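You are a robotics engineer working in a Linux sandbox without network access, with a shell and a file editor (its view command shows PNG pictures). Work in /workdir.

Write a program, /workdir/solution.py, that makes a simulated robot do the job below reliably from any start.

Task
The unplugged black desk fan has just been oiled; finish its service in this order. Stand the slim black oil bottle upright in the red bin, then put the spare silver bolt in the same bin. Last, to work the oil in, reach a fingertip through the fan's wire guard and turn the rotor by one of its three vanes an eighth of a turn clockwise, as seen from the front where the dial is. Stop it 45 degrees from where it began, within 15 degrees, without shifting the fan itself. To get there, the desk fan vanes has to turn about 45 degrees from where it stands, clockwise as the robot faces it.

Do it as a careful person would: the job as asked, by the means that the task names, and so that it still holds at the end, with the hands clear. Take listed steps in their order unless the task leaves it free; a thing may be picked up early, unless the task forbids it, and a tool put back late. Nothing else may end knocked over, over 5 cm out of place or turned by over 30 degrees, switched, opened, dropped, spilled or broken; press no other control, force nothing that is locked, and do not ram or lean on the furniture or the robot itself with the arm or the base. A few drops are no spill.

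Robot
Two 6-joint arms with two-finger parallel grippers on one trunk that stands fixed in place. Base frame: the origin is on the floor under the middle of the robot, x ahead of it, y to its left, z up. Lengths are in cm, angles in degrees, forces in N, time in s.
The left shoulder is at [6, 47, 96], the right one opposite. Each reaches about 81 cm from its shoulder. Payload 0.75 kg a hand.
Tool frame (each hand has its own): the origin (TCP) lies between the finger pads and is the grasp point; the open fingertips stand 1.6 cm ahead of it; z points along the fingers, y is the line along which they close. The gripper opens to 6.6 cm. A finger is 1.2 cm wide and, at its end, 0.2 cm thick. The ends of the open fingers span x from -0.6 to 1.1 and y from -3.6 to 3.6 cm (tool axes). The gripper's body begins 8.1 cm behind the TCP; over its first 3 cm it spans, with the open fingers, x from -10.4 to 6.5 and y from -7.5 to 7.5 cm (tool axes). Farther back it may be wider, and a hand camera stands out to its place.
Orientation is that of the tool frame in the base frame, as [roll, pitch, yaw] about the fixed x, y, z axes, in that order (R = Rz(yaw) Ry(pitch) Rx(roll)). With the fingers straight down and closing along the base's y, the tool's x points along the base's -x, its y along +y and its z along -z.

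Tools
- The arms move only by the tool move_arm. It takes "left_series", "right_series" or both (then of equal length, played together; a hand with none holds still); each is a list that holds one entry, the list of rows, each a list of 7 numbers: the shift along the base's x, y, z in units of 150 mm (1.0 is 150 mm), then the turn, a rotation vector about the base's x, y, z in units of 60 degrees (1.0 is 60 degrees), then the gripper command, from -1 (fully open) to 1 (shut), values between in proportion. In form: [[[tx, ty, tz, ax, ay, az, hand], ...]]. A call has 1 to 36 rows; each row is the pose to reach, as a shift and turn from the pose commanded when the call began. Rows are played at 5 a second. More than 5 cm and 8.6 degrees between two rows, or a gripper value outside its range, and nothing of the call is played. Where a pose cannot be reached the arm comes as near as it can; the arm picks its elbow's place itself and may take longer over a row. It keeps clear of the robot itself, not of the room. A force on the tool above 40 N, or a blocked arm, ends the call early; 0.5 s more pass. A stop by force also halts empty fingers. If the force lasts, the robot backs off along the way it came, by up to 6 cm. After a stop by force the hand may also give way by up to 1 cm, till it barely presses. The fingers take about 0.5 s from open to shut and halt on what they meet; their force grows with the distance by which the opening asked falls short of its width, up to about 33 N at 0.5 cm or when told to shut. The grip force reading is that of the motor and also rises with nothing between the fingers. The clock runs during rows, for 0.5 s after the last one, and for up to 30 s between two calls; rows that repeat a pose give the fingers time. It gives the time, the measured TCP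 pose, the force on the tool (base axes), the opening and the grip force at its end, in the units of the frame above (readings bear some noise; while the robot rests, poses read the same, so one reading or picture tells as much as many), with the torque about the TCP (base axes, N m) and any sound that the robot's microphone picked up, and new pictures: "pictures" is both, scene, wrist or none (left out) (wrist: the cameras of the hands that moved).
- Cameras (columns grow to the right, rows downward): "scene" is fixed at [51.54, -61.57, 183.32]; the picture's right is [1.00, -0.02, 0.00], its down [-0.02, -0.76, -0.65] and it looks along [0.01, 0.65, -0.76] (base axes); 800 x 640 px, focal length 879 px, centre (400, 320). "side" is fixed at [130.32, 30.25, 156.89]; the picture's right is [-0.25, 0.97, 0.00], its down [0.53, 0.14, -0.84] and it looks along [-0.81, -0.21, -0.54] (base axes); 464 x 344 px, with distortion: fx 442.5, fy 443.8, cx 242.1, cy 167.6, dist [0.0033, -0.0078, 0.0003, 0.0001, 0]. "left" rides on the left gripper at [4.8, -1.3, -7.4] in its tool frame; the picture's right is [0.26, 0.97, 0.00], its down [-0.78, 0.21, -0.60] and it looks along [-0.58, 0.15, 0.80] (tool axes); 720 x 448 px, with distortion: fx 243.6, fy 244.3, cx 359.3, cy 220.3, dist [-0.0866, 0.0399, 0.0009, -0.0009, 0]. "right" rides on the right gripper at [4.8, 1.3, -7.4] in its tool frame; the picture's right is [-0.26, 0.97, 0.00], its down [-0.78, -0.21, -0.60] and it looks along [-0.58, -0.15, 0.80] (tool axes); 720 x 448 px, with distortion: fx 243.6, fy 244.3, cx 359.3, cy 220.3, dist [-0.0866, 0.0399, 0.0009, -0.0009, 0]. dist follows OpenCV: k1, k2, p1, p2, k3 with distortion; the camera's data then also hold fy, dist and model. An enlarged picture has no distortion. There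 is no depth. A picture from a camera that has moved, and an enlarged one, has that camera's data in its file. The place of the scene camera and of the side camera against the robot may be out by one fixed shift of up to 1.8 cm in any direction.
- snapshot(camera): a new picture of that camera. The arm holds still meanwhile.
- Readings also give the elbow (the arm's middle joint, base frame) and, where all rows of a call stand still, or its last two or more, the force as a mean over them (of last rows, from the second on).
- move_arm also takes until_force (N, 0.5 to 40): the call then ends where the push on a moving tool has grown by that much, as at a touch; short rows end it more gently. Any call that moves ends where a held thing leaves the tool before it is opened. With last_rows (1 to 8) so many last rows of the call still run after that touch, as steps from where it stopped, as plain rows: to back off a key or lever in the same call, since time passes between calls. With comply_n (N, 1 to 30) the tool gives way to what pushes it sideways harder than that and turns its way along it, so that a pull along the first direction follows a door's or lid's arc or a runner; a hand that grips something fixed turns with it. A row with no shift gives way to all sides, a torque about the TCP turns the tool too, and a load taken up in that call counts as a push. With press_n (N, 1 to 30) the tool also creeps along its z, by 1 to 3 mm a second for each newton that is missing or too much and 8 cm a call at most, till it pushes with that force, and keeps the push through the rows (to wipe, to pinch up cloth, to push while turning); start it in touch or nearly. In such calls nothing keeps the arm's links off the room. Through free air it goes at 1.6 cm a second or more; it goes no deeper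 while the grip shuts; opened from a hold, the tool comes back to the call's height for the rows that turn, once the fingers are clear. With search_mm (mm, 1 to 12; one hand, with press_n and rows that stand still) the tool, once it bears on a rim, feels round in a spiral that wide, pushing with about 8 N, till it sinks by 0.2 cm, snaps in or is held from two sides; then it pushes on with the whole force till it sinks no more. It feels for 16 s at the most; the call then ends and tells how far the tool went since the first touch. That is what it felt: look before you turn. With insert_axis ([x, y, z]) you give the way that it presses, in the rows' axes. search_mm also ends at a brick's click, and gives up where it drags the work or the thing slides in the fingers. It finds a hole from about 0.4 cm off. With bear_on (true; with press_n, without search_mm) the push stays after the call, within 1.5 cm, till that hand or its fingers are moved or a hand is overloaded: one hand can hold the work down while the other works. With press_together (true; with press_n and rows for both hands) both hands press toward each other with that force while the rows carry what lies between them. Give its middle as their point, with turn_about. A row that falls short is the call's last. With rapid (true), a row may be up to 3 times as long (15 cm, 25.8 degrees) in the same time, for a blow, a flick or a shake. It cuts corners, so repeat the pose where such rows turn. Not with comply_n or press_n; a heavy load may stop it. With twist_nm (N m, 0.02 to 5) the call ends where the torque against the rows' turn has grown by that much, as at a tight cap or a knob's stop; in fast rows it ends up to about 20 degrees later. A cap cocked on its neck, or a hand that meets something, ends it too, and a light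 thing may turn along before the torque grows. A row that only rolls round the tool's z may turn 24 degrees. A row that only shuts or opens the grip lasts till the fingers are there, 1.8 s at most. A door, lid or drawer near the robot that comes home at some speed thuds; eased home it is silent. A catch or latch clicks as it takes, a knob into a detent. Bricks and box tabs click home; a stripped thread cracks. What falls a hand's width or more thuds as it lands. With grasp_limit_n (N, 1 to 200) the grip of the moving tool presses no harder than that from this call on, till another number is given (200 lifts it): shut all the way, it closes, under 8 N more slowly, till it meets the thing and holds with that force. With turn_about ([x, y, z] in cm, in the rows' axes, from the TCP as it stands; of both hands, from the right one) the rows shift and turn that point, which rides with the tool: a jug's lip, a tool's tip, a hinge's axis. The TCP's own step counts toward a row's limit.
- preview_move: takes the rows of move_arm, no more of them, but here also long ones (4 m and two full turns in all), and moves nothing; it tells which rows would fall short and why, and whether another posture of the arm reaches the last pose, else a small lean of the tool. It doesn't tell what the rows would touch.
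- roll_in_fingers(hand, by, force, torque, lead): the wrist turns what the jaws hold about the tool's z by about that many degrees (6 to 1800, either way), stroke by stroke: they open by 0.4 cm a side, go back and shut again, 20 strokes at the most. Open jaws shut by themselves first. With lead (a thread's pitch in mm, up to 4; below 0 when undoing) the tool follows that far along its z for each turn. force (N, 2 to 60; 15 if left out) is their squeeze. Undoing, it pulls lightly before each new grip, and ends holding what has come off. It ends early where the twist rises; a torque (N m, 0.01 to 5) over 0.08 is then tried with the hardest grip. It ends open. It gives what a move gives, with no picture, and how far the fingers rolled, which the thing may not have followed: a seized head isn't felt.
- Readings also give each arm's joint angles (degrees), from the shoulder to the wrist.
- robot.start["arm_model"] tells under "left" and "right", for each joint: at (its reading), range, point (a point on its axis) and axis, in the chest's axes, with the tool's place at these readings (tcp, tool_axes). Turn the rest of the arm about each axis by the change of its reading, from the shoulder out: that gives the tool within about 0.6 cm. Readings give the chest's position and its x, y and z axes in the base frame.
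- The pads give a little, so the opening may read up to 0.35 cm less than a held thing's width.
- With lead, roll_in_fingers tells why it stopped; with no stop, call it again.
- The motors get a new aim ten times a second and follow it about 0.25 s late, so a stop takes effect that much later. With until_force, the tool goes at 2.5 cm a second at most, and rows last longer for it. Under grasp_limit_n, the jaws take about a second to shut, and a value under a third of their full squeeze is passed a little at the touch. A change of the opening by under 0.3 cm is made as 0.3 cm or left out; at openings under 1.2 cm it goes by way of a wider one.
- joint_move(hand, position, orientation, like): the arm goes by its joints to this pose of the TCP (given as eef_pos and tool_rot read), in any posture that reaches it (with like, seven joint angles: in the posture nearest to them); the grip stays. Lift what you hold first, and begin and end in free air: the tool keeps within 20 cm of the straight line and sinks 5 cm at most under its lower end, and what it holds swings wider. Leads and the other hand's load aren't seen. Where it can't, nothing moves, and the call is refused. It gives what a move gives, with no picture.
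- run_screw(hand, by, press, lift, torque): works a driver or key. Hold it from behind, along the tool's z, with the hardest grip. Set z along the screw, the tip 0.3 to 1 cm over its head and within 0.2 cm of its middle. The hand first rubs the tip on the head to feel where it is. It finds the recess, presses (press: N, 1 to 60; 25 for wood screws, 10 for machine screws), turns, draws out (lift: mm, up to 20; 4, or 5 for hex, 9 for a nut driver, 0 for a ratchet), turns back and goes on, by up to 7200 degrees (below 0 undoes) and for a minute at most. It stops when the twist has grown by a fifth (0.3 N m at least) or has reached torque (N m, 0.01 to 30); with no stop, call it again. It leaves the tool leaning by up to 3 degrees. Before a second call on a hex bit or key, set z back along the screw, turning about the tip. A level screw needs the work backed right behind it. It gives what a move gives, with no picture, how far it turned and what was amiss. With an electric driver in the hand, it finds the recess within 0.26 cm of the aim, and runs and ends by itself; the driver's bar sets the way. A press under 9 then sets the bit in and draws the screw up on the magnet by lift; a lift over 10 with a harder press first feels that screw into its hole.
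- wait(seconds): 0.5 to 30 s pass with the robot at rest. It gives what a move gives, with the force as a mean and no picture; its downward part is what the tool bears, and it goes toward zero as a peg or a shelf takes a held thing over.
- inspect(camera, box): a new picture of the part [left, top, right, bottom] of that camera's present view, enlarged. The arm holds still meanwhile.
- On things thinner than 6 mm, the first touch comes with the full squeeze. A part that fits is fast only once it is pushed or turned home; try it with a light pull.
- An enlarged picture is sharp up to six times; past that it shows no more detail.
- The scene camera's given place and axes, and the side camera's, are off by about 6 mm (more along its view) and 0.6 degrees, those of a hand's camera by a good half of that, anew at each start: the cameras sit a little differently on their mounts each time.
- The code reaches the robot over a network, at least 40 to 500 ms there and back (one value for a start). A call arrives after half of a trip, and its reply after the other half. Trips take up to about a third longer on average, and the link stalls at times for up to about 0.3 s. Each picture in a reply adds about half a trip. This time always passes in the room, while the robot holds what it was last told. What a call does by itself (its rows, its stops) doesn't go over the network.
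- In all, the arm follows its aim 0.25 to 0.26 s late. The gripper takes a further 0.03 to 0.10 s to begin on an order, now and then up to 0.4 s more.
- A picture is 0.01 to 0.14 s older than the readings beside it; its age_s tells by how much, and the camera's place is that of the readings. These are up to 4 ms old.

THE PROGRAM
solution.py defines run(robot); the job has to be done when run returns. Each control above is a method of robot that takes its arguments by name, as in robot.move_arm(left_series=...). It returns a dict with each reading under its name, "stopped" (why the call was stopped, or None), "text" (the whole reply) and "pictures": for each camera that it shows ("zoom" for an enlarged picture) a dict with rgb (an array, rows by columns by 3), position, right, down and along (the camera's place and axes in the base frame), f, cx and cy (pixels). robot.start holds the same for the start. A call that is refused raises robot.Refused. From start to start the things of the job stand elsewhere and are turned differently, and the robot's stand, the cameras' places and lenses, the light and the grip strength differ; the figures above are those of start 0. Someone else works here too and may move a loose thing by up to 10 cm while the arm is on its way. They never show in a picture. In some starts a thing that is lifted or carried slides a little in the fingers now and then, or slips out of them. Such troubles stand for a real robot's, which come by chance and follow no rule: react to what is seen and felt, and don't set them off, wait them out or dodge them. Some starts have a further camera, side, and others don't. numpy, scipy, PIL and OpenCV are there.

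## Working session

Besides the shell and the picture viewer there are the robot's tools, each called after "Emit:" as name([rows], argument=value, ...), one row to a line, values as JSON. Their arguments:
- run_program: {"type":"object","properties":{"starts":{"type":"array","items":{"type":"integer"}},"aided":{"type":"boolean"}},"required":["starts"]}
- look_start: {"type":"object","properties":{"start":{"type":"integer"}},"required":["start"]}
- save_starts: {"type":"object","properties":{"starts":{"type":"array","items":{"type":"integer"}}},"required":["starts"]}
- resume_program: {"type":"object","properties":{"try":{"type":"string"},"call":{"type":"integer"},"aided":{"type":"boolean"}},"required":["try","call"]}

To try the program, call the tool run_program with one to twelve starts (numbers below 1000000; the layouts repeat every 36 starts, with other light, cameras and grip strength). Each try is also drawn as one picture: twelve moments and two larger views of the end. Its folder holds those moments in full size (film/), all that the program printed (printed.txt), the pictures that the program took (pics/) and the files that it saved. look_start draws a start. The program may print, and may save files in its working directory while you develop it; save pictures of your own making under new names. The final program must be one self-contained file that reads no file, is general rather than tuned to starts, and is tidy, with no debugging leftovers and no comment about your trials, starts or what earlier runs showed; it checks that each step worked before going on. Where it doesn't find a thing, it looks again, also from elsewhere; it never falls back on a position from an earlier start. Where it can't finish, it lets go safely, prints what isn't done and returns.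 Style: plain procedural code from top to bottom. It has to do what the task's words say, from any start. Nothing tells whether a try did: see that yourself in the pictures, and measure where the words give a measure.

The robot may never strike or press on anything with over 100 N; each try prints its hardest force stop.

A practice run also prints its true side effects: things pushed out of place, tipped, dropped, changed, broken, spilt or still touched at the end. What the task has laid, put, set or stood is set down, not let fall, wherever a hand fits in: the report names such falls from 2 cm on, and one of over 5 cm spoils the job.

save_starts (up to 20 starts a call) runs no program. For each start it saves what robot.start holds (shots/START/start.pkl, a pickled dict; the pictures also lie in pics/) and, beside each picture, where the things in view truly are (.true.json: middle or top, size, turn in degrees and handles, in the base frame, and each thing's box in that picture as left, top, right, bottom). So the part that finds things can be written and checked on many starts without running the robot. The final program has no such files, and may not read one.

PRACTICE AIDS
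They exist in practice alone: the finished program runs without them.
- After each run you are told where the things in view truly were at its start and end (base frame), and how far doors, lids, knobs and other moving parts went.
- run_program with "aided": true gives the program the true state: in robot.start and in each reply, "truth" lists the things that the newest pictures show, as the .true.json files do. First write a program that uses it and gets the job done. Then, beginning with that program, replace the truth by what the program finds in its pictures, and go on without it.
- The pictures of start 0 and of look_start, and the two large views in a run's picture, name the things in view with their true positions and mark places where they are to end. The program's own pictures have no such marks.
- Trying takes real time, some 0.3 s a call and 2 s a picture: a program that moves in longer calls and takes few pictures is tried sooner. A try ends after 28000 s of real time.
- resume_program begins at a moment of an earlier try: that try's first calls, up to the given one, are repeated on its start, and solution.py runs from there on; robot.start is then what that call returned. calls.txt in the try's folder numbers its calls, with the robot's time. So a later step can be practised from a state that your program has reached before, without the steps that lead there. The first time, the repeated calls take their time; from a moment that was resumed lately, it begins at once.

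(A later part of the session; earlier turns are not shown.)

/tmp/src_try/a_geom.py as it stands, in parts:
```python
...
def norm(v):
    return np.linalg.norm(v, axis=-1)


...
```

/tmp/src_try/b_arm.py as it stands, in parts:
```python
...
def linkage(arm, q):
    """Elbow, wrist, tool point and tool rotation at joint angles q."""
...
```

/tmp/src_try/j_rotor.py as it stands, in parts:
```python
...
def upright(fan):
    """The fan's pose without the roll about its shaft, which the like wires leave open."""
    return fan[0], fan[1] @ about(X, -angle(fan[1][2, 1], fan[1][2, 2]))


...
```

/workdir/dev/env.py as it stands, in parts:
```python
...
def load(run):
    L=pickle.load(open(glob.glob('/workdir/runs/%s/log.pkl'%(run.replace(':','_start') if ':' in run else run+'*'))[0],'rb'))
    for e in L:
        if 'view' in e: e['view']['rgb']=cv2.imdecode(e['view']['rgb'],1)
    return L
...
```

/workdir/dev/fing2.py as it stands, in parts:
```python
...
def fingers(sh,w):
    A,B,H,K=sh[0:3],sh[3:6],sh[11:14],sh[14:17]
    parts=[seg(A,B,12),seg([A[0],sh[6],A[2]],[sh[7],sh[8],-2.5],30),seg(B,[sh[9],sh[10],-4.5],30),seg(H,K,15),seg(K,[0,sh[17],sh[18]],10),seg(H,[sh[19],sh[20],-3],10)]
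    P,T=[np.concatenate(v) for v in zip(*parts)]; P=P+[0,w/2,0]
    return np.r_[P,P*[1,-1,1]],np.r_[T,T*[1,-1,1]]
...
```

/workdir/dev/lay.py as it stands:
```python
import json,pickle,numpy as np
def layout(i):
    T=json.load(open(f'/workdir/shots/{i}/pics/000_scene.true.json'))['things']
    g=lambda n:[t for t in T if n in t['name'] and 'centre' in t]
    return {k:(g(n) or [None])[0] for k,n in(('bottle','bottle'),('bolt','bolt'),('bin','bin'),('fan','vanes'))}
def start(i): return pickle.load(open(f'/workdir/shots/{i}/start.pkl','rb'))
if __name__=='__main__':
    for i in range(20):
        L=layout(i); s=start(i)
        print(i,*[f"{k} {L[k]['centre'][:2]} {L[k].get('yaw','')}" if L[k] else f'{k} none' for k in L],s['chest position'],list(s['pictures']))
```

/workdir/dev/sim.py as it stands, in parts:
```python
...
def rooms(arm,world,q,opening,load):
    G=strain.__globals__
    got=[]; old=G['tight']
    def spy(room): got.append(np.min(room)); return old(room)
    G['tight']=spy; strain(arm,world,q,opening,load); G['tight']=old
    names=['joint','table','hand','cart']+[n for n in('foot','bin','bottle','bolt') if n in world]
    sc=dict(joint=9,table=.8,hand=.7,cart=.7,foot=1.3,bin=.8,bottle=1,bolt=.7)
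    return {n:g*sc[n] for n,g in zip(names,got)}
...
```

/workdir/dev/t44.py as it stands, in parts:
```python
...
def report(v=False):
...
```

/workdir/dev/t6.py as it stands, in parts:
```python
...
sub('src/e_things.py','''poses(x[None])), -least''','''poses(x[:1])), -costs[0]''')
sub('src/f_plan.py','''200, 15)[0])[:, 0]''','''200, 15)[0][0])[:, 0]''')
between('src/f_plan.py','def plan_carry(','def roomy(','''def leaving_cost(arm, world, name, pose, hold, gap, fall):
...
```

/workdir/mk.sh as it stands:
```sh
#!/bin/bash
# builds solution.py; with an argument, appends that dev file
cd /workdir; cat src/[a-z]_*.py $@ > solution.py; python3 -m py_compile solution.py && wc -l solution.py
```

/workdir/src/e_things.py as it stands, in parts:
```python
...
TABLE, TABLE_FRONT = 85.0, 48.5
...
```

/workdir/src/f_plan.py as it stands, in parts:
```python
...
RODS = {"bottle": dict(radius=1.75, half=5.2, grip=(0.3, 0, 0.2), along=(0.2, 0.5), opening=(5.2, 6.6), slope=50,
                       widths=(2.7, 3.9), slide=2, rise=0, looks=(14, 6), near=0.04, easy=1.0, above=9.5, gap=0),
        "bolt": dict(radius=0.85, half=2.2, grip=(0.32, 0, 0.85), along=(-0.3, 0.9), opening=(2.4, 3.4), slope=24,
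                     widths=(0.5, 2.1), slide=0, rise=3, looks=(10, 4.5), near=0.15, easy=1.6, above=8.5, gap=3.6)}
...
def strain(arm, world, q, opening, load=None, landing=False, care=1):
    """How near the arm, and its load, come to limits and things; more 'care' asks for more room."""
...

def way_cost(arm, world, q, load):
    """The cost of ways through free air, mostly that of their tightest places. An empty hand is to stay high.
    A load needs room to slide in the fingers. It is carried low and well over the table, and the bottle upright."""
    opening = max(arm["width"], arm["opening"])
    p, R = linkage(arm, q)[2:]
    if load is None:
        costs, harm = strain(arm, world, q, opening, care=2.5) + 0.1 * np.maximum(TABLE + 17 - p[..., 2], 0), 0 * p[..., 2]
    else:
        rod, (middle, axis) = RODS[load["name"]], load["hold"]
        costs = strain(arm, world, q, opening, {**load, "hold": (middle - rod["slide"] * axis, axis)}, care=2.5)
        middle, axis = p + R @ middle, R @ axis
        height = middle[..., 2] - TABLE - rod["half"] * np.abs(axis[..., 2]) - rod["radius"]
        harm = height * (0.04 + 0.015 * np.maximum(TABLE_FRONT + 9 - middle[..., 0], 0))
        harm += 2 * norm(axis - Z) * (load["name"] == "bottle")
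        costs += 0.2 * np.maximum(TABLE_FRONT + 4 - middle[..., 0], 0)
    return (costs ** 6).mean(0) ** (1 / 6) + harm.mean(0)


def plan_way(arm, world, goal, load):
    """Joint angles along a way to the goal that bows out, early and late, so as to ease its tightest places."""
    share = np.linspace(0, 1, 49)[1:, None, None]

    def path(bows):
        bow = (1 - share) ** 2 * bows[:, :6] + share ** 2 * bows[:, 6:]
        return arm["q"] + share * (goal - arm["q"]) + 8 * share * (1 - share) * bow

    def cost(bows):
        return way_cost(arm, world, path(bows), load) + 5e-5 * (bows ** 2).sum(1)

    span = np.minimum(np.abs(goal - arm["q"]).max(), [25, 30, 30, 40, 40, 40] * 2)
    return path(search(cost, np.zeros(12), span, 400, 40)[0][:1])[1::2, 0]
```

```bash
cd /workdir; python3 - <<'E'
p='src/f_plan.py'; s=open(p).read()
old=s[s.index('def way_cost('):s.index('def plan_way(')]
new='''def way_cost(arm, world, q, load):
    """The cost of ways through free air, mostly that of their tightest places. An empty hand is to stay high.
    A load needs room to slide in the fingers. It is carried low and well over the table, and the bottle upright."""
    opening, harm = max(arm["width"], arm["opening"]), np.zeros(q.shape[:-1])
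    p, R = linkage(arm, q)[2:]
    if load is None:
        costs = strain(arm, world, q, opening, care=2.5) + 0.1 * np.maximum(TABLE + 17 - p[..., 2], 0)
    else:
        rod, (middle, axis) = RODS[load["name"]], load["hold"]
        costs = strain(arm, world, q, opening, {**load, "hold": (middle - rod["slide"] * axis, axis)}, True, 2.5)
        middle, axis = p + R @ middle, R @ axis
        height = middle[..., 2] - TABLE - rod["half"] * np.abs(axis[..., 2]) - rod["radius"]
        costs += 0.2 * np.maximum(TABLE_FRONT + 4 - middle[..., 0], 0) + 0.4 * np.maximum(3.5 - height, 0)
        harm += height * (0.04 + 0.015 * np.maximum(TABLE_FRONT + 9 - middle[..., 0], 0))
        harm += 2 * norm(axis - Z) * (load["name"] == "bottle")
    return (costs ** 6).mean(0) ** (1 / 6) + harm.mean(0)


'''
s=s.replace(old,new); open(p,'w').write(s)
E
cd dev; time python3 -c "
import t44; t44.report(True)"; cat sim.py
```

```text
2015 l  h max 11.3 mean 8.9 min 3.6 | x min 54.2 mean 60.1 | tilt max 1 mean 0 | len 29 | bin 4.3 hand 8.7 9.7 jm 8
[[54. 57. 59. 60. 60. 60. 59. 59. 60. 61. 63. 67.]
 [-4. -1.  1.  3.  4.  5.  5.  6.  7.  9. 11. 15.]
 [ 4.  6.  7.  8.  8.  9. 10. 10. 11. 11. 11. 11.]]
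2037 r > h max 8.4 mean 5.9 min 3.9 | x min 53.9 mean 57.4 | tilt max 1 mean 0 | len 17 | bin 3.7 hand 5.2 7.2 jm 26
[[57. 58. 58. 58. 58. 58. 58. 58. 58. 58. 57. 55.]
 [-5. -6. -7. -7. -7. -7. -7. -7. -7. -6. -5. -2.]
 [ 4.  7.  8.  8.  8.  7.  6.  5.  5.  4.  4.  4.]]
2037 l  h max 11.5 mean 10.1 min 4.6 | x min 55.1 mean 60.0 | tilt max 1 mean 0 | len 22 | bin 2.8 hand 5.5 10.0 jm 5
[[55. 56. 57. 58. 58. 59. 59. 59. 60. 62. 64. 68.]
 [ 1.  2.  2.  3.  3.  3.  2.  2.  3.  3.  5.  8.]
 [ 5.  8.  9. 10. 11. 11. 11. 11. 11. 12. 11. 11.]]
2060 r  h max 11.4 mean 8.4 min 3.4 | x min 54.0 mean 58.1 | tilt max 1 mean 0 | len 22 | bin 2.6 hand 4.2 5.1 jm 6
[[ 54.  57.  59.  59.  59.  59.  58.  58.  57.  58.  58.  59.]
 [ -8. -11. -12. -12. -12. -10.  -9.  -8.  -6.  -5.  -4.  -2.]
 [  3.   5.   6.   7.   7.   8.   9.  10.  11.  11.  11.  11.]]
2083 r > h max 10.8 mean 8.7 min 4.0 | x min 53.6 mean 56.9 | tilt max 1 mean 0 | len 22 | bin 5.3 hand 6.9 5.8 jm 23
[[54. 56. 57. 58. 58. 58. 58. 58. 58. 57. 57. 55.]
 [-0. -4. -6. -7. -7. -7. -6. -6. -5. -4. -3.  0.]
 [ 5.  8. 10. 11. 11. 10. 10.  9.  9.  8.  7.  5.]]
2083 l  h max 11.2 mean 7.6 min 4.1 | x min 55.6 mean 61.6 | tilt max 1 mean 1 | len 28 | bin 2.6 hand 5.0 8.0 jm 7
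[[56. 57. 59. 60. 61. 62. 63. 63. 64. 65. 65. 64.]
 [ 4.  7.  9. 10. 11. 11. 12. 13. 13. 13. 12.  8.]
 [ 5.  9. 11. 11. 10.  9.  7.  5.  4.  4.  5.  8.]]
2106 l  h max 11.1 mean 8.9 min 3.6 | x min 54.1 mean 59.4 | tilt max 0 mean 0 | len 27 | bin 4.1 hand 9.2 11.9 jm 14
[[54. 58. 59. 60. 60. 60. 59. 59. 59. 59. 60. 63.]
 [ 3.  7. 10. 12. 13. 14. 14. 14. 15. 17. 19. 22.]
 [ 4.  6.  7.  8.  9.  9. 10. 10. 11. 11. 11. 10.]]
2129 r  h max 11.4 mean 7.8 min 3.2 | x min 57.5 mean 58.7 | tilt max 1 mean 0 | len 18 | bin 3.5 hand 7.6 4.1 jm 3
[[58. 59. 59. 59. 59. 59. 58. 58. 58. 58. 59. 61.]
 [-8. -8. -8. -7. -6. -5. -4. -2. -1. -0.  1.  2.]
 [ 3.  4.  5.  5.  6.  7.  8.  9. 10. 11. 11. 11.]]
2152 l  h max 11.9 mean 10.0 min 5.3 | x min 58.4 mean 62.7 | tilt max 0 mean 0 | len 29 | bin 3.9 hand 7.2 11.8 jm 19
[[58. 61. 62. 62. 63. 63. 63. 64. 64. 64. 64. 64.]
 [-1.  5. 10. 12. 14. 15. 17. 18. 19. 19. 19. 16.]
 [ 5.  9. 11. 12. 12. 11. 10. 10.  9.  9.  9. 10.]]
2175 r > h max 9.1 mean 6.2 min 3.9 | x min 54.1 mean 57.2 | tilt max 2 mean 0 | len 17 | bin 5.8 hand 6.7 6.3 jm 25
[[58. 58. 58. 57. 57. 58. 58. 58. 58. 57. 57. 55.]
 [-7. -8. -9. -9. -8. -7. -6. -6. -5. -4. -3. -1.]
 [ 5.  8.  9.  9.  8.  8.  6.  5.  5.  4.  4.  4.]]
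2175 l  h max 11.9 mean 9.6 min 5.4 | x min 55.1 mean 60.7 | tilt max 1 mean 0 | len 25 | bin 3.8 hand 6.9 9.9 jm 16
[[55. 56. 57. 58. 59. 61. 62. 62. 63. 64. 64. 64.]
 [ 1.  3.  5.  7.  8. 10. 11. 13. 14. 15. 14. 12.]
 [ 5.  9. 11. 12. 12. 11. 10.  9.  9.  8.  9.  9.]]
"""offline check of the carry paths: ideal arms, true world. sim.py first last"""
from env import *
DUMP=[]
def tworld(i):
    L=lay.layout(i%20); c=lambda n:np.array(L[n]['centre'])
    W=dict(bin=(np.r_[c('bin')[:2],TABLE],about(Z,L['bin']['yaw'])),foot=(c('fan')-FOOT_TO_RIM,np.eye(3)),bottle=(c('bottle'),np.eye(3)),
           bolt=(np.r_[c('bolt')[:2],TABLE+.85],about(Z,L['bolt']['yaw'])@LYING))
    if 20<=i<30:
        fy,bo,bi,bl={20:(-20,(53.4,-8.4),(63.8,6.1,142),(59.5,-25.3,88)),21:(-20,(56.7,-4.7),(67.2,7.1,93),(57.2,-22.4,-15)),22:(-20,(54,-5),(58.2,19.8,107),(57.3,-25.6,114)),23:(-15,(55.3,-.1),(56.1,16.4,-34),(55.8,-17.2,-154)),24:(-20,(51.6,-14.8),(55.7,5.2,78),(50,-25.1,179)),25:(-20,(52.6,-2.7),(61.2,10.9,155),(57.2,-11.2,-152)),26:(-25,(55,-10.5),(54.7,4.9,143),(57,-17.8,4)),27:(-20,(53.8,-10.4),(61.5,17.9,8),(52.6,-19.3,-44)),28:(-20,(55.7,-5.1),(61.2,20.4,-131),(54.6,-28.7,-42)),29:(-25,(53.2,-13.3),(55.3,3.4,-6),(50.7,-21.8,-1))}[i]
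        return dict(bin=(np.r_[bi[:2],TABLE],about(Z,bi[2])),foot=(np.array([69.3,fy,111.5])-FOOT_TO_RIM,np.eye(3)),bottle=(np.r_[bo,91.5],np.eye(3)),bolt=(np.r_[bl[:2],85.85],about(Z,bl[2])@LYING))
    if i>=20:
        r=np.random.default_rng(i); fy=W['foot'][0][1]
        while True:
            W['bin']=(np.array([r.uniform(55,66) if i<1000 else r.uniform(63,70),fy+(r.uniform(24.5,41) if i<1000 else r.uniform(19,32)),TABLE]),about(Z,r.uniform(-180,180)))
            W['bottle']=(np.array([r.uniform(50,62),fy+r.uniform(0,21),TABLE+STANDING]),np.eye(3))
            W['bolt']=(np.array([r.uniform(50.4,59),fy+r.uniform(-10,8),TABLE+.85]),about(Z,r.uniform(-180,180))@LYING)
            if distance('bin',W['bin'],W['foot'][0])>11 and placed(BIN_HULL,*W['bin'])[:,0].min()>TABLE_FRONT and distance('bin',W['bin'],W['bottle'][0]-4*Z)>4.5 and not in_bin(W,'bottle') and min(norm((W[n][0]-W['foot'][0])[:2]) for n in('bottle','bolt'))>14.5 and norm((W['bolt'][0]-W['bottle'][0])[:2])>5.2: break
    return W
def rooms(arm,world,q,opening,load):
    G=strain.__globals__
    got=[]; old=G['tight']
    def spy(room): got.append(np.min(room)); return old(room)
    G['tight']=spy; strain(arm,world,q,opening,load); G['tight']=old
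    names=['joint','table','hand','cart']+[n for n in('foot','bin','bottle','bolt') if n in world]
    sc=dict(joint=9,table=.8,hand=.7,cart=.7,foot=1.3,bin=.8,bottle=1,bolt=.7)
    return {n:g*sc[n] for n,g in zip(names,got)}
def go(arm,world,goal,load,tag):
    DUMP.append((dict(arm),dict(world),goal,load,tag)); path=plan_way(arm,world,goal,load); dense=np.concatenate([np.linspace(a,b,4) for a,b in zip([arm['q']]+list(path),path)])
    r=rooms(arm,world,dense,arm['width'],load); p,R=linkage(arm,dense)[2:]
    s=' '.join('%s %.1f'%(k,v) for k,v in r.items() if v<(2 if k=='joint' else 1.8 if not(load and k=='table') else 1))
    if load and load['name']=='bottle':
        tilt=np.degrees(np.arccos((R@load['hold'][1])[:,2].min())); s+=' tilt %.0f'%tilt*int(tilt>25)
    if load:
        m=p+R@load['hold'][0]; s+=' x %.0f'%m[:,0].min()*int(m[:,0].min()<49.5); s+=' high %.0f'%(m[:,2].max()-TABLE)*int(m[:,2].max()>TABLE+20)
    d=np.abs(goal-arm['q']).max()
    at(arm,goal); return ' [%s %.0f%s]'%(tag,d,' '*bool(s)+s) if s or d>200 and load else ''
def at(arm,q): arm['q']=q; arm['pose']=linkage(arm,q)[2:]
def rest(arm):
    pl=LOOKOUTS[arm['hand']][0]; return inverse(arm,np.array(pl[:3],float),about(Z,pl[3])@about(Y,180-pl[4])@about(Z,pl[5]))
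def play_out(i,W=None):
    W=W or tworld(i); s=lay.start(0); arms={h:make_arm(s,h) for h in('left','right')}; out=[]; tried=[]
    for a in arms.values(): at(a,rest(a))
    for _ in range(7):
        name='bolt' if is_put_away(W,'bottle') else 'bottle'
        if is_put_away(W,name): break
        plan=choose_plan(arms,W,name,tried)
        if plan is None: out.append('NOPLAN '+name); break
        tried.append(route(plan)); arm=plan['arm']; rod=RODS[name]
        pose,hold=taking(arm,name,W[name][0],W[name][1][:,2],*plan['grip']); t='%s:%s%s %.1f a%.1f'%(name[:4],arm['hand'][0],'>'*bool(plan['partner']),plan['cost'],plan['grip'][0])
        arm['width']=arm['opening']=OPEN
        t+=go(arm,W,inverse(arm,*backed(name,pose,rod['looks'][0])),None,'to')
        at(arm,inverse(arm,*raised(pose,3))); arm['width']=3.3 if name=='bottle' else .84; arm['opening']=0; del W[name]
        load=dict(name=name,hold=hold); partner=plan['partner']
        plan=plan_carry(arm,W,name,partner,hold,hindrance(arms,W,name)); t+=' / %.1f'%plan['cost']
        spot=plan['spot']; t+=' f%.1f'%plan['fall']*int(plan['fall']>1.5)
        t+=go(arm,W,inverse(arm,*raised(spot,rod['above']-plan['gap'] if partner is None else 4)),load,'carry')
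        if partner is None and name=='bolt': t+=' b%.1f'%rooms(arm,W,inverse(arm,*spot),2.4,load)['bottle']
        if partner is None and name=='bottle': t+=' @%.0f,%.0f'%tuple((plan['rest'][0]-W['bin'][0])[:2])
        at(arm,inverse(arm,*spot)); W[name]=plan['rest']
        arm['width']=arm['opening']=rod['opening'][0]; at(arm,inverse(arm,*backed(name,spot,12)))
        t+=go(arm,W,rest(arm),None,'home'); out.append(t)
    print(i,W['bin'][0][:2].round(),'%.0f'%(angle(*W['bin'][1][1::-1,0])%180),'f%.0f'%W['foot'][0][1],' | '.join(out),flush=True)
if __name__=='__main__':
    for i in (eval(sys.argv[1]) if len(sys.argv)==2 else range(int(sys.argv[1]),int(sys.argv[2]))):
        DUMP.clear(); play_out(i); pickle.dump(DUMP,open('/tmp/ways_%d.pkl'%i,'wb'))
real	0m26.753s
user	0m26.329s
sys	0m0.600s
```

```bash
cd /workdir; python3 - <<'E'
p='src/f_plan.py'; s=open(p).read()
old=s[s.index('def way_cost('):s.index('def plan_way(')]
new='''def way_cost(arm, world, q, load):
    """The cost of ways through free air, mostly that of their tightest places. An empty hand is to stay high.
    A load needs room to slide in the fingers. It is carried low and well over the table, and the bottle upright."""
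    opening, risk = max(arm["width"], arm["opening"]), np.zeros(q.shape[:-1])
    p, R = linkage(arm, q)[2:]
    if load is None:
        costs = strain(arm, world, q, opening, care=2.5) + 0.1 * np.maximum(TABLE + 17 - p[..., 2], 0)
    else:
        rod, (middle, axis) = RODS[load["name"]], load["hold"]
        costs = strain(arm, world, q, opening, {**load, "hold": (middle - rod["slide"] * axis, axis)}, True, 2.5)
        middle, axis = p + R @ middle, R @ axis
        height = middle[..., 2] - TABLE - rod["half"] * np.abs(axis[..., 2]) - rod["radius"]
        risk += 0.04 * height + np.maximum(3.5 - height, 0) ** 2 + 2 * norm(axis - Z) * (load["name"] == "bottle")
        risk += 0.002 * (height + 3) * np.maximum(TABLE_FRONT + 9 - middle[..., 0], 0) ** 2
        risk[1:] += 0.3 * norm(np.diff(middle, axis=0)) ** 2
    return (costs ** 6).mean(0) ** (1 / 6) + risk.mean(0)


'''
s=s.replace(old,new); open(p,'w').write(s)
E
cd dev; time python3 -c "
import t44; t44.report(True)"; ls /tmp/ways_*.pkl | wc -l
```

```text
2015 l  h max 11.5 mean 8.9 min 3.4 | x min 53.5 mean 60.7 | tilt max 1 mean 0 | len 29 | bin 4.3 hand 9.4 9.7 jm 8
[[53. 55. 57. 58. 59. 60. 61. 61. 62. 63. 65. 67.]
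 [-4. -2. -1.  1.  3.  5.  7.  8. 10. 12. 14. 16.]
 [ 3.  5.  7.  7.  8.  9. 10. 11. 11. 12. 11. 11.]]
2037 r > h max 5.6 mean 4.6 min 3.4 | x min 53.9 mean 56.4 | tilt max 1 mean 0 | len 11 | bin 3.9 hand 5.5 8.3 jm 26
[[57. 57. 57. 57. 57. 57. 57. 57. 56. 56. 56. 55.]
 [-5. -6. -6. -6. -6. -6. -5. -5. -5. -4. -3. -1.]
 [ 3.  5.  5.  6.  5.  5.  5.  4.  4.  4.  4.  4.]]
2037 l  h max 10.5 mean 9.7 min 4.7 | x min 54.9 mean 61.6 | tilt max 1 mean 0 | len 21 | bin 3.1 hand 5.7 11.9 jm 5
[[55. 56. 57. 58. 59. 60. 62. 63. 64. 66. 67. 69.]
 [ 1.  1.  2.  3.  4.  5.  5.  6.  7.  8.  8.  9.]
 [ 5.  8. 10. 10. 10. 10. 10. 10. 10. 10. 11. 10.]]
2060 r  h max 11.2 mean 8.4 min 3.5 | x min 53.4 mean 57.2 | tilt max 1 mean 0 | len 18 | bin 2.2 hand 4.3 6.5 jm 6
[[ 53.  56.  57.  58.  58.  58.  57.  57.  57.  57.  58.  59.]
 [ -7.  -9. -10. -10.  -9.  -8.  -7.  -7.  -6.  -5.  -4.  -2.]
 [  3.   5.   6.   7.   8.   8.   9.  10.  10.  11.  11.  11.]]
2083 r > h max 7.2 mean 5.3 min 3.7 | x min 52.6 mean 54.2 | tilt max 0 mean 0 | len 10 | bin 5.3 hand 6.6 11.0 jm 22
[[53. 54. 55. 55. 55. 55. 54. 54. 54. 54. 54. 54.]
 [ 2.  1.  0.  0.  1.  1.  2.  3.  3.  3.  3.  3.]
 [ 4.  6.  7.  7.  7.  6.  5.  5.  4.  4.  4.  4.]]
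2083 l  h max 10.9 mean 8.3 min 3.5 | x min 54.4 mean 57.5 | tilt max 1 mean 0 | len 14 | bin 3.3 hand 5.9 8.0 jm 7
[[54. 55. 56. 56. 57. 57. 57. 57. 58. 58. 60. 62.]
 [ 3.  3.  3.  4.  4.  4.  5.  5.  6.  6.  6.  6.]
 [ 3.  5.  6.  7.  8.  8.  9. 10. 10. 11. 11. 10.]]
2106 l  h max 11.2 mean 8.6 min 3.3 | x min 52.9 mean 59.4 | tilt max 0 mean 0 | len 28 | bin 4.1 hand 10.1 11.5 jm 14
[[53. 55. 57. 58. 59. 59. 60. 60. 61. 61. 62. 63.]
 [ 1.  3.  6.  8. 10. 11. 13. 15. 17. 19. 21. 23.]
 [ 3.  5.  6.  7.  8.  9.  9. 10. 11. 11. 11. 11.]]
2129 r  h max 11.0 mean 8.2 min 3.6 | x min 57.3 mean 58.3 | tilt max 1 mean 0 | len 16 | bin 3.7 hand 7.6 5.2 jm 3
[[57. 58. 58. 58. 58. 58. 58. 58. 58. 58. 59. 61.]
 [-8. -7. -7. -6. -5. -4. -3. -2. -1. -1.  1.  2.]
 [ 4.  5.  6.  7.  7.  8.  9.  9. 10. 11. 11. 10.]]
2152 l  h max 11.5 mean 8.9 min 3.4 | x min 56.6 mean 60.1 | tilt max 0 mean 0 | len 23 | bin 3.9 hand 8.4 11.8 jm 17
[[57. 57. 58. 59. 59. 60. 60. 61. 61. 62. 62. 63.]
 [-4. -2. -1.  1.  3.  4.  6.  8.  9. 11. 12. 14.]
 [ 3.  5.  7.  7.  8.  9. 10. 11. 11. 11. 11. 11.]]
2175 r > h max 5.5 mean 4.6 min 3.4 | x min 54.1 mean 56.4 | tilt max 1 mean 0 | len 9 | bin 5.8 hand 6.7 8.1 jm 25
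[[58. 57. 57. 56. 56. 57. 57. 57. 57. 57. 56. 55.]
 [-5. -5. -5. -4. -4. -4. -4. -3. -3. -3. -2. -1.]
 [ 3.  5.  5.  5.  5.  5.  5.  4.  4.  4.  4.  4.]]
2175 l  h max 11.8 mean 8.9 min 3.4 | x min 54.5 mean 57.5 | tilt max 1 mean 0 | len 19 | bin 3.9 hand 6.6 9.9 jm 16
[[55. 55. 56. 56. 57. 57. 57. 57. 57. 58. 60. 62.]
 [-0. -0. -0.  1.  1.  2.  3.  4.  5.  6.  7.  9.]
 [ 3.  5.  6.  7.  8.  9. 10. 11. 11. 12. 12. 11.]]
27
real	0m32.505s
user	0m31.963s
sys	0m0.712s
```

```bash
cd /workdir/dev; cat > t45.py <<'E'
from sim import *
rows=[]
for f in sorted(glob.glob('/tmp/ways_*.pkl'),key=lambda f:int(f[10:-4])):
    for arm,world,goal,load_,tag in pickle.load(open(f,'rb')):
        if tag!='carry': continue
        path=plan_way(arm,world,goal,load_); dense=np.concatenate([np.linspace(a,b,4) for a,b in zip([arm['q']]+list(path),path)])
        r=rooms(arm,world,dense,arm['width'],load_); p,R=linkage(arm,dense)[2:]; m=p+R@load_['hold'][0]; ax=R@load_['hold'][1]
        rod=RODS[load_['name']]; h=m[:,2]-TABLE-rod['half']*np.abs(ax[:,2])-rod['radius']
        rows.append((f[10:-4],load_['name'],[r['joint'],r['table'],r['foot'],r['bin'],r.get('bottle',99),r.get('bolt',99),r['cart'],r['hand'],m[:,0].min(),h.max(),h.mean(),np.degrees(np.arccos(ax[:,2].min().clip(-1,1))),norm(np.diff(m,axis=0)).sum()]))
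pickle.dump(rows,open(sys.argv[1],'wb'))
E
(SRC=/workdir/old/src_039 python3 t45.py /tmp/old.pkl &) ; python3 t45.py /tmp/new.pkl; sleep 15; cat > t46.py <<'E'
import pickle,numpy as np
np.set_printoptions(precision=1,suppress=True,linewidth=200)
print('            joint table foot bin bottle bolt cart hand xmin hmax hmean tilt len')
for n in ('bottle','bolt'):
    for f in ('old','new'):
        R=pickle.load(open('/tmp/%s.pkl'%f,'rb')); A=np.array([r[2] for r in R if r[1]==n])
        print(n,f,len(A)); print('  min',A.min(0)); print('  med',np.median(A,0)); print('  max',A.max(0))
O,N=[pickle.load(open('/tmp/%s.pkl'%f,'rb')) for f in ('old','new')]
for o,n in zip(O,N):
    a,b=np.array(o[2]),np.array(n[2])
    if (b[1:8]<1.9).any() or b[0]<2: print(o[0],o[1],a[:8],b[:8])
E
python3 t46.py
```

```text
            joint table foot bin bottle bolt cart hand xmin hmax hmean tilt len
bottle old 37
  min [ 5.2  2.5  3.8  3.2 99.   3.1  4.7  7.3 50.   7.6  6.5  2.  13.4]
  med [18.   2.5  9.8  4.1 99.   9.2 19.5 13.7 52.5 10.6  8.5  4.8 25.7]
  max [30.9  2.6 14.6  8.2 99.  21.6 31.  18.  52.9 12.4 10.4  8.5 43.7]
bottle new 37
  min [ 5.2  2.5  3.8  2.7 99.   3.1  4.7  7.3 50.   4.3  3.7  0.   8.2]
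  med [17.2  2.5  8.5  4.  99.  10.2 19.5 15.2 53.8 10.9  7.7  0.3 21.9]
  max [30.8  2.6 14.3  8.2 99.  23.4 31.  20.  59.6 11.7 10.1  1.5 30.8]
bolt old 52
  min [ 1.8  2.4  2.8  2.2  1.5 99.   3.1  7.4 50.   4.6  4.4 90.  13.5]
  med [16.1  3.   7.9  3.5  4.9 99.  23.8 16.2 52.2  8.9  6.5 95.9 23.4]
  max [ 31.5   3.   15.4  11.6  23.4  99.   36.1  21.6  52.5  20.4  15.7 171.4  66.5]
bolt new 52
  min [ 1.8  2.9  1.4  1.4  1.5 99.   4.2  9.1 50.   4.   3.6 90.  11. ]
  med [16.1  3.   6.5  3.2  4.8 99.  23.8 17.1 52.5  8.8  5.4 99.2 22.8]
  max [ 31.5   3.   14.2  11.5  23.3  99.   36.1  21.8  53.3  17.5  12.7 175.9  41.9]
0 bolt [ 8.3  3.  10.4  3.   2.9 99.   7.3 12.5] [ 8.3  3.  10.   1.6  2.9 99.   7.3 19.5]
4 bolt [ 5.6  3.   8.   3.2  4.1 99.  12.9 12.9] [ 5.6  3.   8.   1.8  4.1 99.  12.9 14.8]
14 bolt [ 1.8  3.  11.6  3.4  3.4 99.  13.7 15.5] [ 1.8  3.  10.6  1.8  3.4 99.  13.7 18.2]
15 bolt [ 3.5  3.   9.8  3.8  1.7 99.   4.1 15.6] [ 3.5  3.   9.3  1.4  1.7 99.   4.6 18.7]
21 bolt [ 2.6  3.  11.8  3.4  2.9 99.  13.6 11.3] [ 2.6  3.  12.4  1.5  2.9 99.  13.6 15.9]
24 bolt [ 1.8  3.   2.8  3.5  3.8 99.  23.5 12.4] [ 1.8  3.   1.4  2.4  3.  99.  23.5 12.4]
27 bolt [15.6  3.  13.1  4.5  1.5 99.   3.4 14.5] [15.6  3.  12.   4.5  1.5 99.   5.7 14.6]
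```

```bash
cd /workdir; python3 - <<'E'
p='src/f_plan.py'; s=open(p).read()
s=s.replace('''        risk[1:] += 0.3 * norm(np.diff(middle, axis=0)) ** 2
''','''        risk += costs ** 2 + 0.2 * norm(np.gradient(middle, axis=0)) ** 2
''')
open(p,'w').write(s)
E
cd dev; (python3 -c "
import t44; t44.report()" > /tmp/c.txt &); python3 t45.py /tmp/new.pkl; python3 t46.py; cat /tmp/c.txt
```

```text
            joint table foot bin bottle bolt cart hand xmin hmax hmean tilt len
bottle old 37
  min [ 5.2  2.5  3.8  3.2 99.   3.1  4.7  7.3 50.   7.6  6.5  2.  13.4]
  med [18.   2.5  9.8  4.1 99.   9.2 19.5 13.7 52.5 10.6  8.5  4.8 25.7]
  max [30.9  2.6 14.6  8.2 99.  21.6 31.  18.  52.9 12.4 10.4  8.5 43.7]
bottle new 37
  min [ 5.2  2.5  3.8  2.8 99.   3.1  4.7  7.3 50.   4.5  3.9  0.   8.4]
  med [18.   2.5  9.   4.1 99.   9.3 16.8 14.6 53.8 11.5  8.1  0.3 23.4]
  max [30.9  2.6 14.2  8.2 99.  23.4 31.  19.9 57.8 12.6 10.4  3.8 31.3]
bolt old 52
  min [ 1.8  2.4  2.8  2.2  1.5 99.   3.1  7.4 50.   4.6  4.4 90.  13.5]
  med [16.1  3.   7.9  3.5  4.9 99.  23.8 16.2 52.2  8.9  6.5 95.9 23.4]
  max [ 31.5   3.   15.4  11.6  23.4  99.   36.1  21.6  52.5  20.4  15.7 171.4  66.5]
bolt new 52
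  min [ 1.8  2.9  2.7  2.3  1.5 99.   4.2  8.4 50.   4.   3.6 90.  11.7]
  med [ 16.1   3.    6.6   3.5   4.8  99.   23.8  16.8  52.5   8.8   5.9 100.7  23.3]
  max [ 31.5   3.   14.6  11.6  23.4  99.   36.1  21.6  53.3  19.1  13.8 176.6  44.4]
14 bolt [ 1.8  3.  11.6  3.4  3.4 99.  13.7 15.5] [ 1.8  3.  11.1  3.3  3.4 99.  13.7 16.6]
15 bolt [ 3.5  3.   9.8  3.8  1.7 99.   4.1 15.6] [ 3.5  3.   9.8  3.4  1.7 99.   4.6 17. ]
24 bolt [ 1.8  3.   2.8  3.5  3.8 99.  23.5 12.4] [ 1.8  3.   2.7  3.5  3.3 99.  23.5 12.4]
27 bolt [15.6  3.  13.1  4.5  1.5 99.   3.4 14.5] [15.6  3.  11.3  4.5  1.5 99.   5.7 12.4]
2015 l  h max 12.3 mean 9.4 min 3.5 | x min 53.3 mean 60.3 | tilt max 1 mean 0 | len 30 | bin 4.3 hand 9.6 10.1 jm 8
2037 r > h max 5.9 mean 4.9 min 3.5 | x min 53.9 mean 56.3 | tilt max 1 mean 0 | len 11 | bin 4.0 hand 5.7 8.4 jm 26
2037 l  h max 12.3 mean 10.7 min 4.8 | x min 54.8 mean 60.7 | tilt max 1 mean 0 | len 22 | bin 3.3 hand 5.8 12.1 jm 5
2060 r  h max 12.2 mean 9.0 min 3.5 | x min 53.3 mean 56.8 | tilt max 1 mean 0 | len 21 | bin 2.7 hand 4.5 6.4 jm 6
2083 r > h max 7.5 mean 5.6 min 3.8 | x min 52.4 mean 53.9 | tilt max 0 mean 0 | len 10 | bin 5.5 hand 6.8 11.3 jm 22
2083 l  h max 12.4 mean 9.5 min 3.7 | x min 54.2 mean 57.1 | tilt max 1 mean 0 | len 17 | bin 3.9 hand 6.2 8.0 jm 7
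2106 l  h max 11.8 mean 8.9 min 3.3 | x min 52.9 mean 59.0 | tilt max 0 mean 0 | len 28 | bin 4.1 hand 10.1 11.4 jm 14
2129 r  h max 12.7 mean 9.1 min 3.7 | x min 56.8 mean 57.6 | tilt max 1 mean 1 | len 19 | bin 4.0 hand 8.0 5.2 jm 3
2152 l  h max 12.0 mean 9.2 min 3.5 | x min 56.4 mean 59.6 | tilt max 0 mean 0 | len 23 | bin 3.9 hand 8.4 12.0 jm 17
2175 r > h max 5.8 mean 4.7 min 3.5 | x min 54.1 mean 56.1 | tilt max 1 mean 0 | len 9 | bin 5.8 hand 6.7 8.2 jm 25
2175 l  h max 12.7 mean 9.4 min 3.5 | x min 54.3 mean 57.1 | tilt max 1 mean 0 | len 20 | bin 3.9 hand 6.8 9.9 jm 16
```

```bash
cd /workdir; awk 'length>120' src/*.py; rm -rf old/src_040; cp -r src old/src_040; ./mk.sh dev/trace.py; cat dev/fake.py | head -30; cd dev; timeout 500 python3 fake.py 3 2>&1 | tail -5
```

```text
1532 solution.py
"""a fake robot that replays nothing but checks the flow for crashes: ideal kinematics, the start's pictures"""
import sys,os,time; sys.path.insert(0,'/workdir'); sys.path.insert(0,'/workdir/dev'); os.chdir('/tmp')
import lay, solution as S, numpy as np
from scipy.spatial.transform import Rotation as Ro
class R:
    class Refused(Exception): pass
    def __init__(s,i):
        s.start=lay.start(i); s.pose={h:[np.array(s.start[h+'_eef_pos']),Ro.from_euler('xyz',s.start[h+'_tool_rot'],degrees=True)] for h in('left','right')}; s.w=dict(left=6.6,right=6.6); s.held=3.4
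    def reply(s,cams=()):
        r=dict(stopped=None,text='',pictures={c:s.start['pictures'][c] for c in cams})
        for h,(p,o) in s.pose.items(): r.update({h+'_eef_pos':list(p),h+'_tool_rot':list(o.as_euler('xyz',degrees=True)),h+'_width':s.w[h],h+'_joint angles':[0,0,0,0,0,90,0],h+'_wrist_force':[0,0,0]})
        return r
    def move_arm(s,pictures=None,**k):
        (key,(rows,)),=k.items(); h=key[:-7]; rows=np.array(rows,float); assert len(rows)<=36
        a=np.r_[np.zeros((1,7)),rows]; assert np.linalg.norm(np.diff(a[:,:3],axis=0),axis=1).max()*15<=5
        s.pose[h]=[s.pose[h][0]+15*rows[-1,:3],Ro.from_rotvec(60*rows[-1,3:6],degrees=True)*s.pose[h][1]]; s.w[h]=(1-rows[-1,6])*3.3 or s.held
        return s.reply([h] if pictures else [])
    def snapshot(s,camera): return s.reply([camera])
r=R(int(sys.argv[1])); import p1
W={n:p1.tpose(int(sys.argv[1]),n) for n in('bottle','bolt','bin','foot')}
_e=S.explain_sights; S.explain_sights=lambda s:0*S.ERROR_SIZES+.3
_l=S.locate
def locate(v,w,sh):
    _l(v[-1:],w,sh) if not w else 0
    return {n:S.on_table(n,w.get(n,W[n])) for n in W}
S.locate=locate; _r=S.refit
def refit(v,w,n,*a): _r(v,w,n,a[0],200); r.held=3.4 if n=='bottle' else .8 if n=='bolt' else r.held; return w[n],.5
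S.refit=refit; S.fit_guard=lambda v,f,*a:(f,.5); V=[0,0,-45]; S.vane_angle=lambda *a:(V.pop(1),.5)
_f=S.find; S.find=lambda v,w,n,last=None:(_f(v[-1:],w,n,last),last)[1]
S.run(r); print(open('trace.txt').read()[-3500:])
Traceback (most recent call last):
  File "/workdir/dev/fake.py", line 20, in <module>
    W={n:p1.tpose(int(sys.argv[1]),n) for n in('bottle','bolt','bin','foot')}
         ^^^^^^^^
AttributeError: module 'p1' has no attribute 'tpose'
```

```bash
cd /workdir; cat > dev/lint.py <<'E'
import ast,builtins,sys,glob,re
src=''.join(open(f).read() for f in sorted(glob.glob('/workdir/src/[a-z]_*.py')))
t=ast.parse(src); defined=set(dir(builtins))
for n in ast.walk(t):
    if isinstance(n,(ast.FunctionDef,ast.ClassDef)): defined.add(n.name)
    elif isinstance(n,ast.arg): defined.add(n.arg)
    elif isinstance(n,ast.Name) and isinstance(n.ctx,ast.Store): defined.add(n.id)
    elif isinstance(n,ast.alias): defined.add(n.asname or n.name)
    elif isinstance(n,ast.ExceptHandler) and n.name: defined.add(n.name)
used={n.id for n in ast.walk(t) if isinstance(n,ast.Name) and isinstance(n.ctx,ast.Load)}
print('undefined',used-defined)
top=[n.name for n in t.body if isinstance(n,ast.FunctionDef)]+[x.id for n in t.body if isinstance(n,ast.Assign) for tg in n.targets for x in ast.walk(tg) if isinstance(x,ast.Name)]
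print('unused',[n for n in top if n not in used])
for f in t.body:
    if isinstance(f,ast.FunctionDef):
        u={n.id for n in ast.walk(f) if isinstance(n,ast.Name) and isinstance(n.ctx,ast.Load)}
        un=[a.arg for a in f.args.args if a.arg not in u]+[n.id for n in ast.walk(f) if isinstance(n,ast.Name) and isinstance(n.ctx,ast.Store) and n.id not in u and n.id!='_']
        if un: print(f.name,'unused',un)
print('lines',src.count('\n'),'long',[i+1 for i,l in enumerate(src.split('\n')) if len(l)>120])
E
python3 dev/lint.py
```

```text
undefined set()
unused ['run']
lines 1439 long []
```

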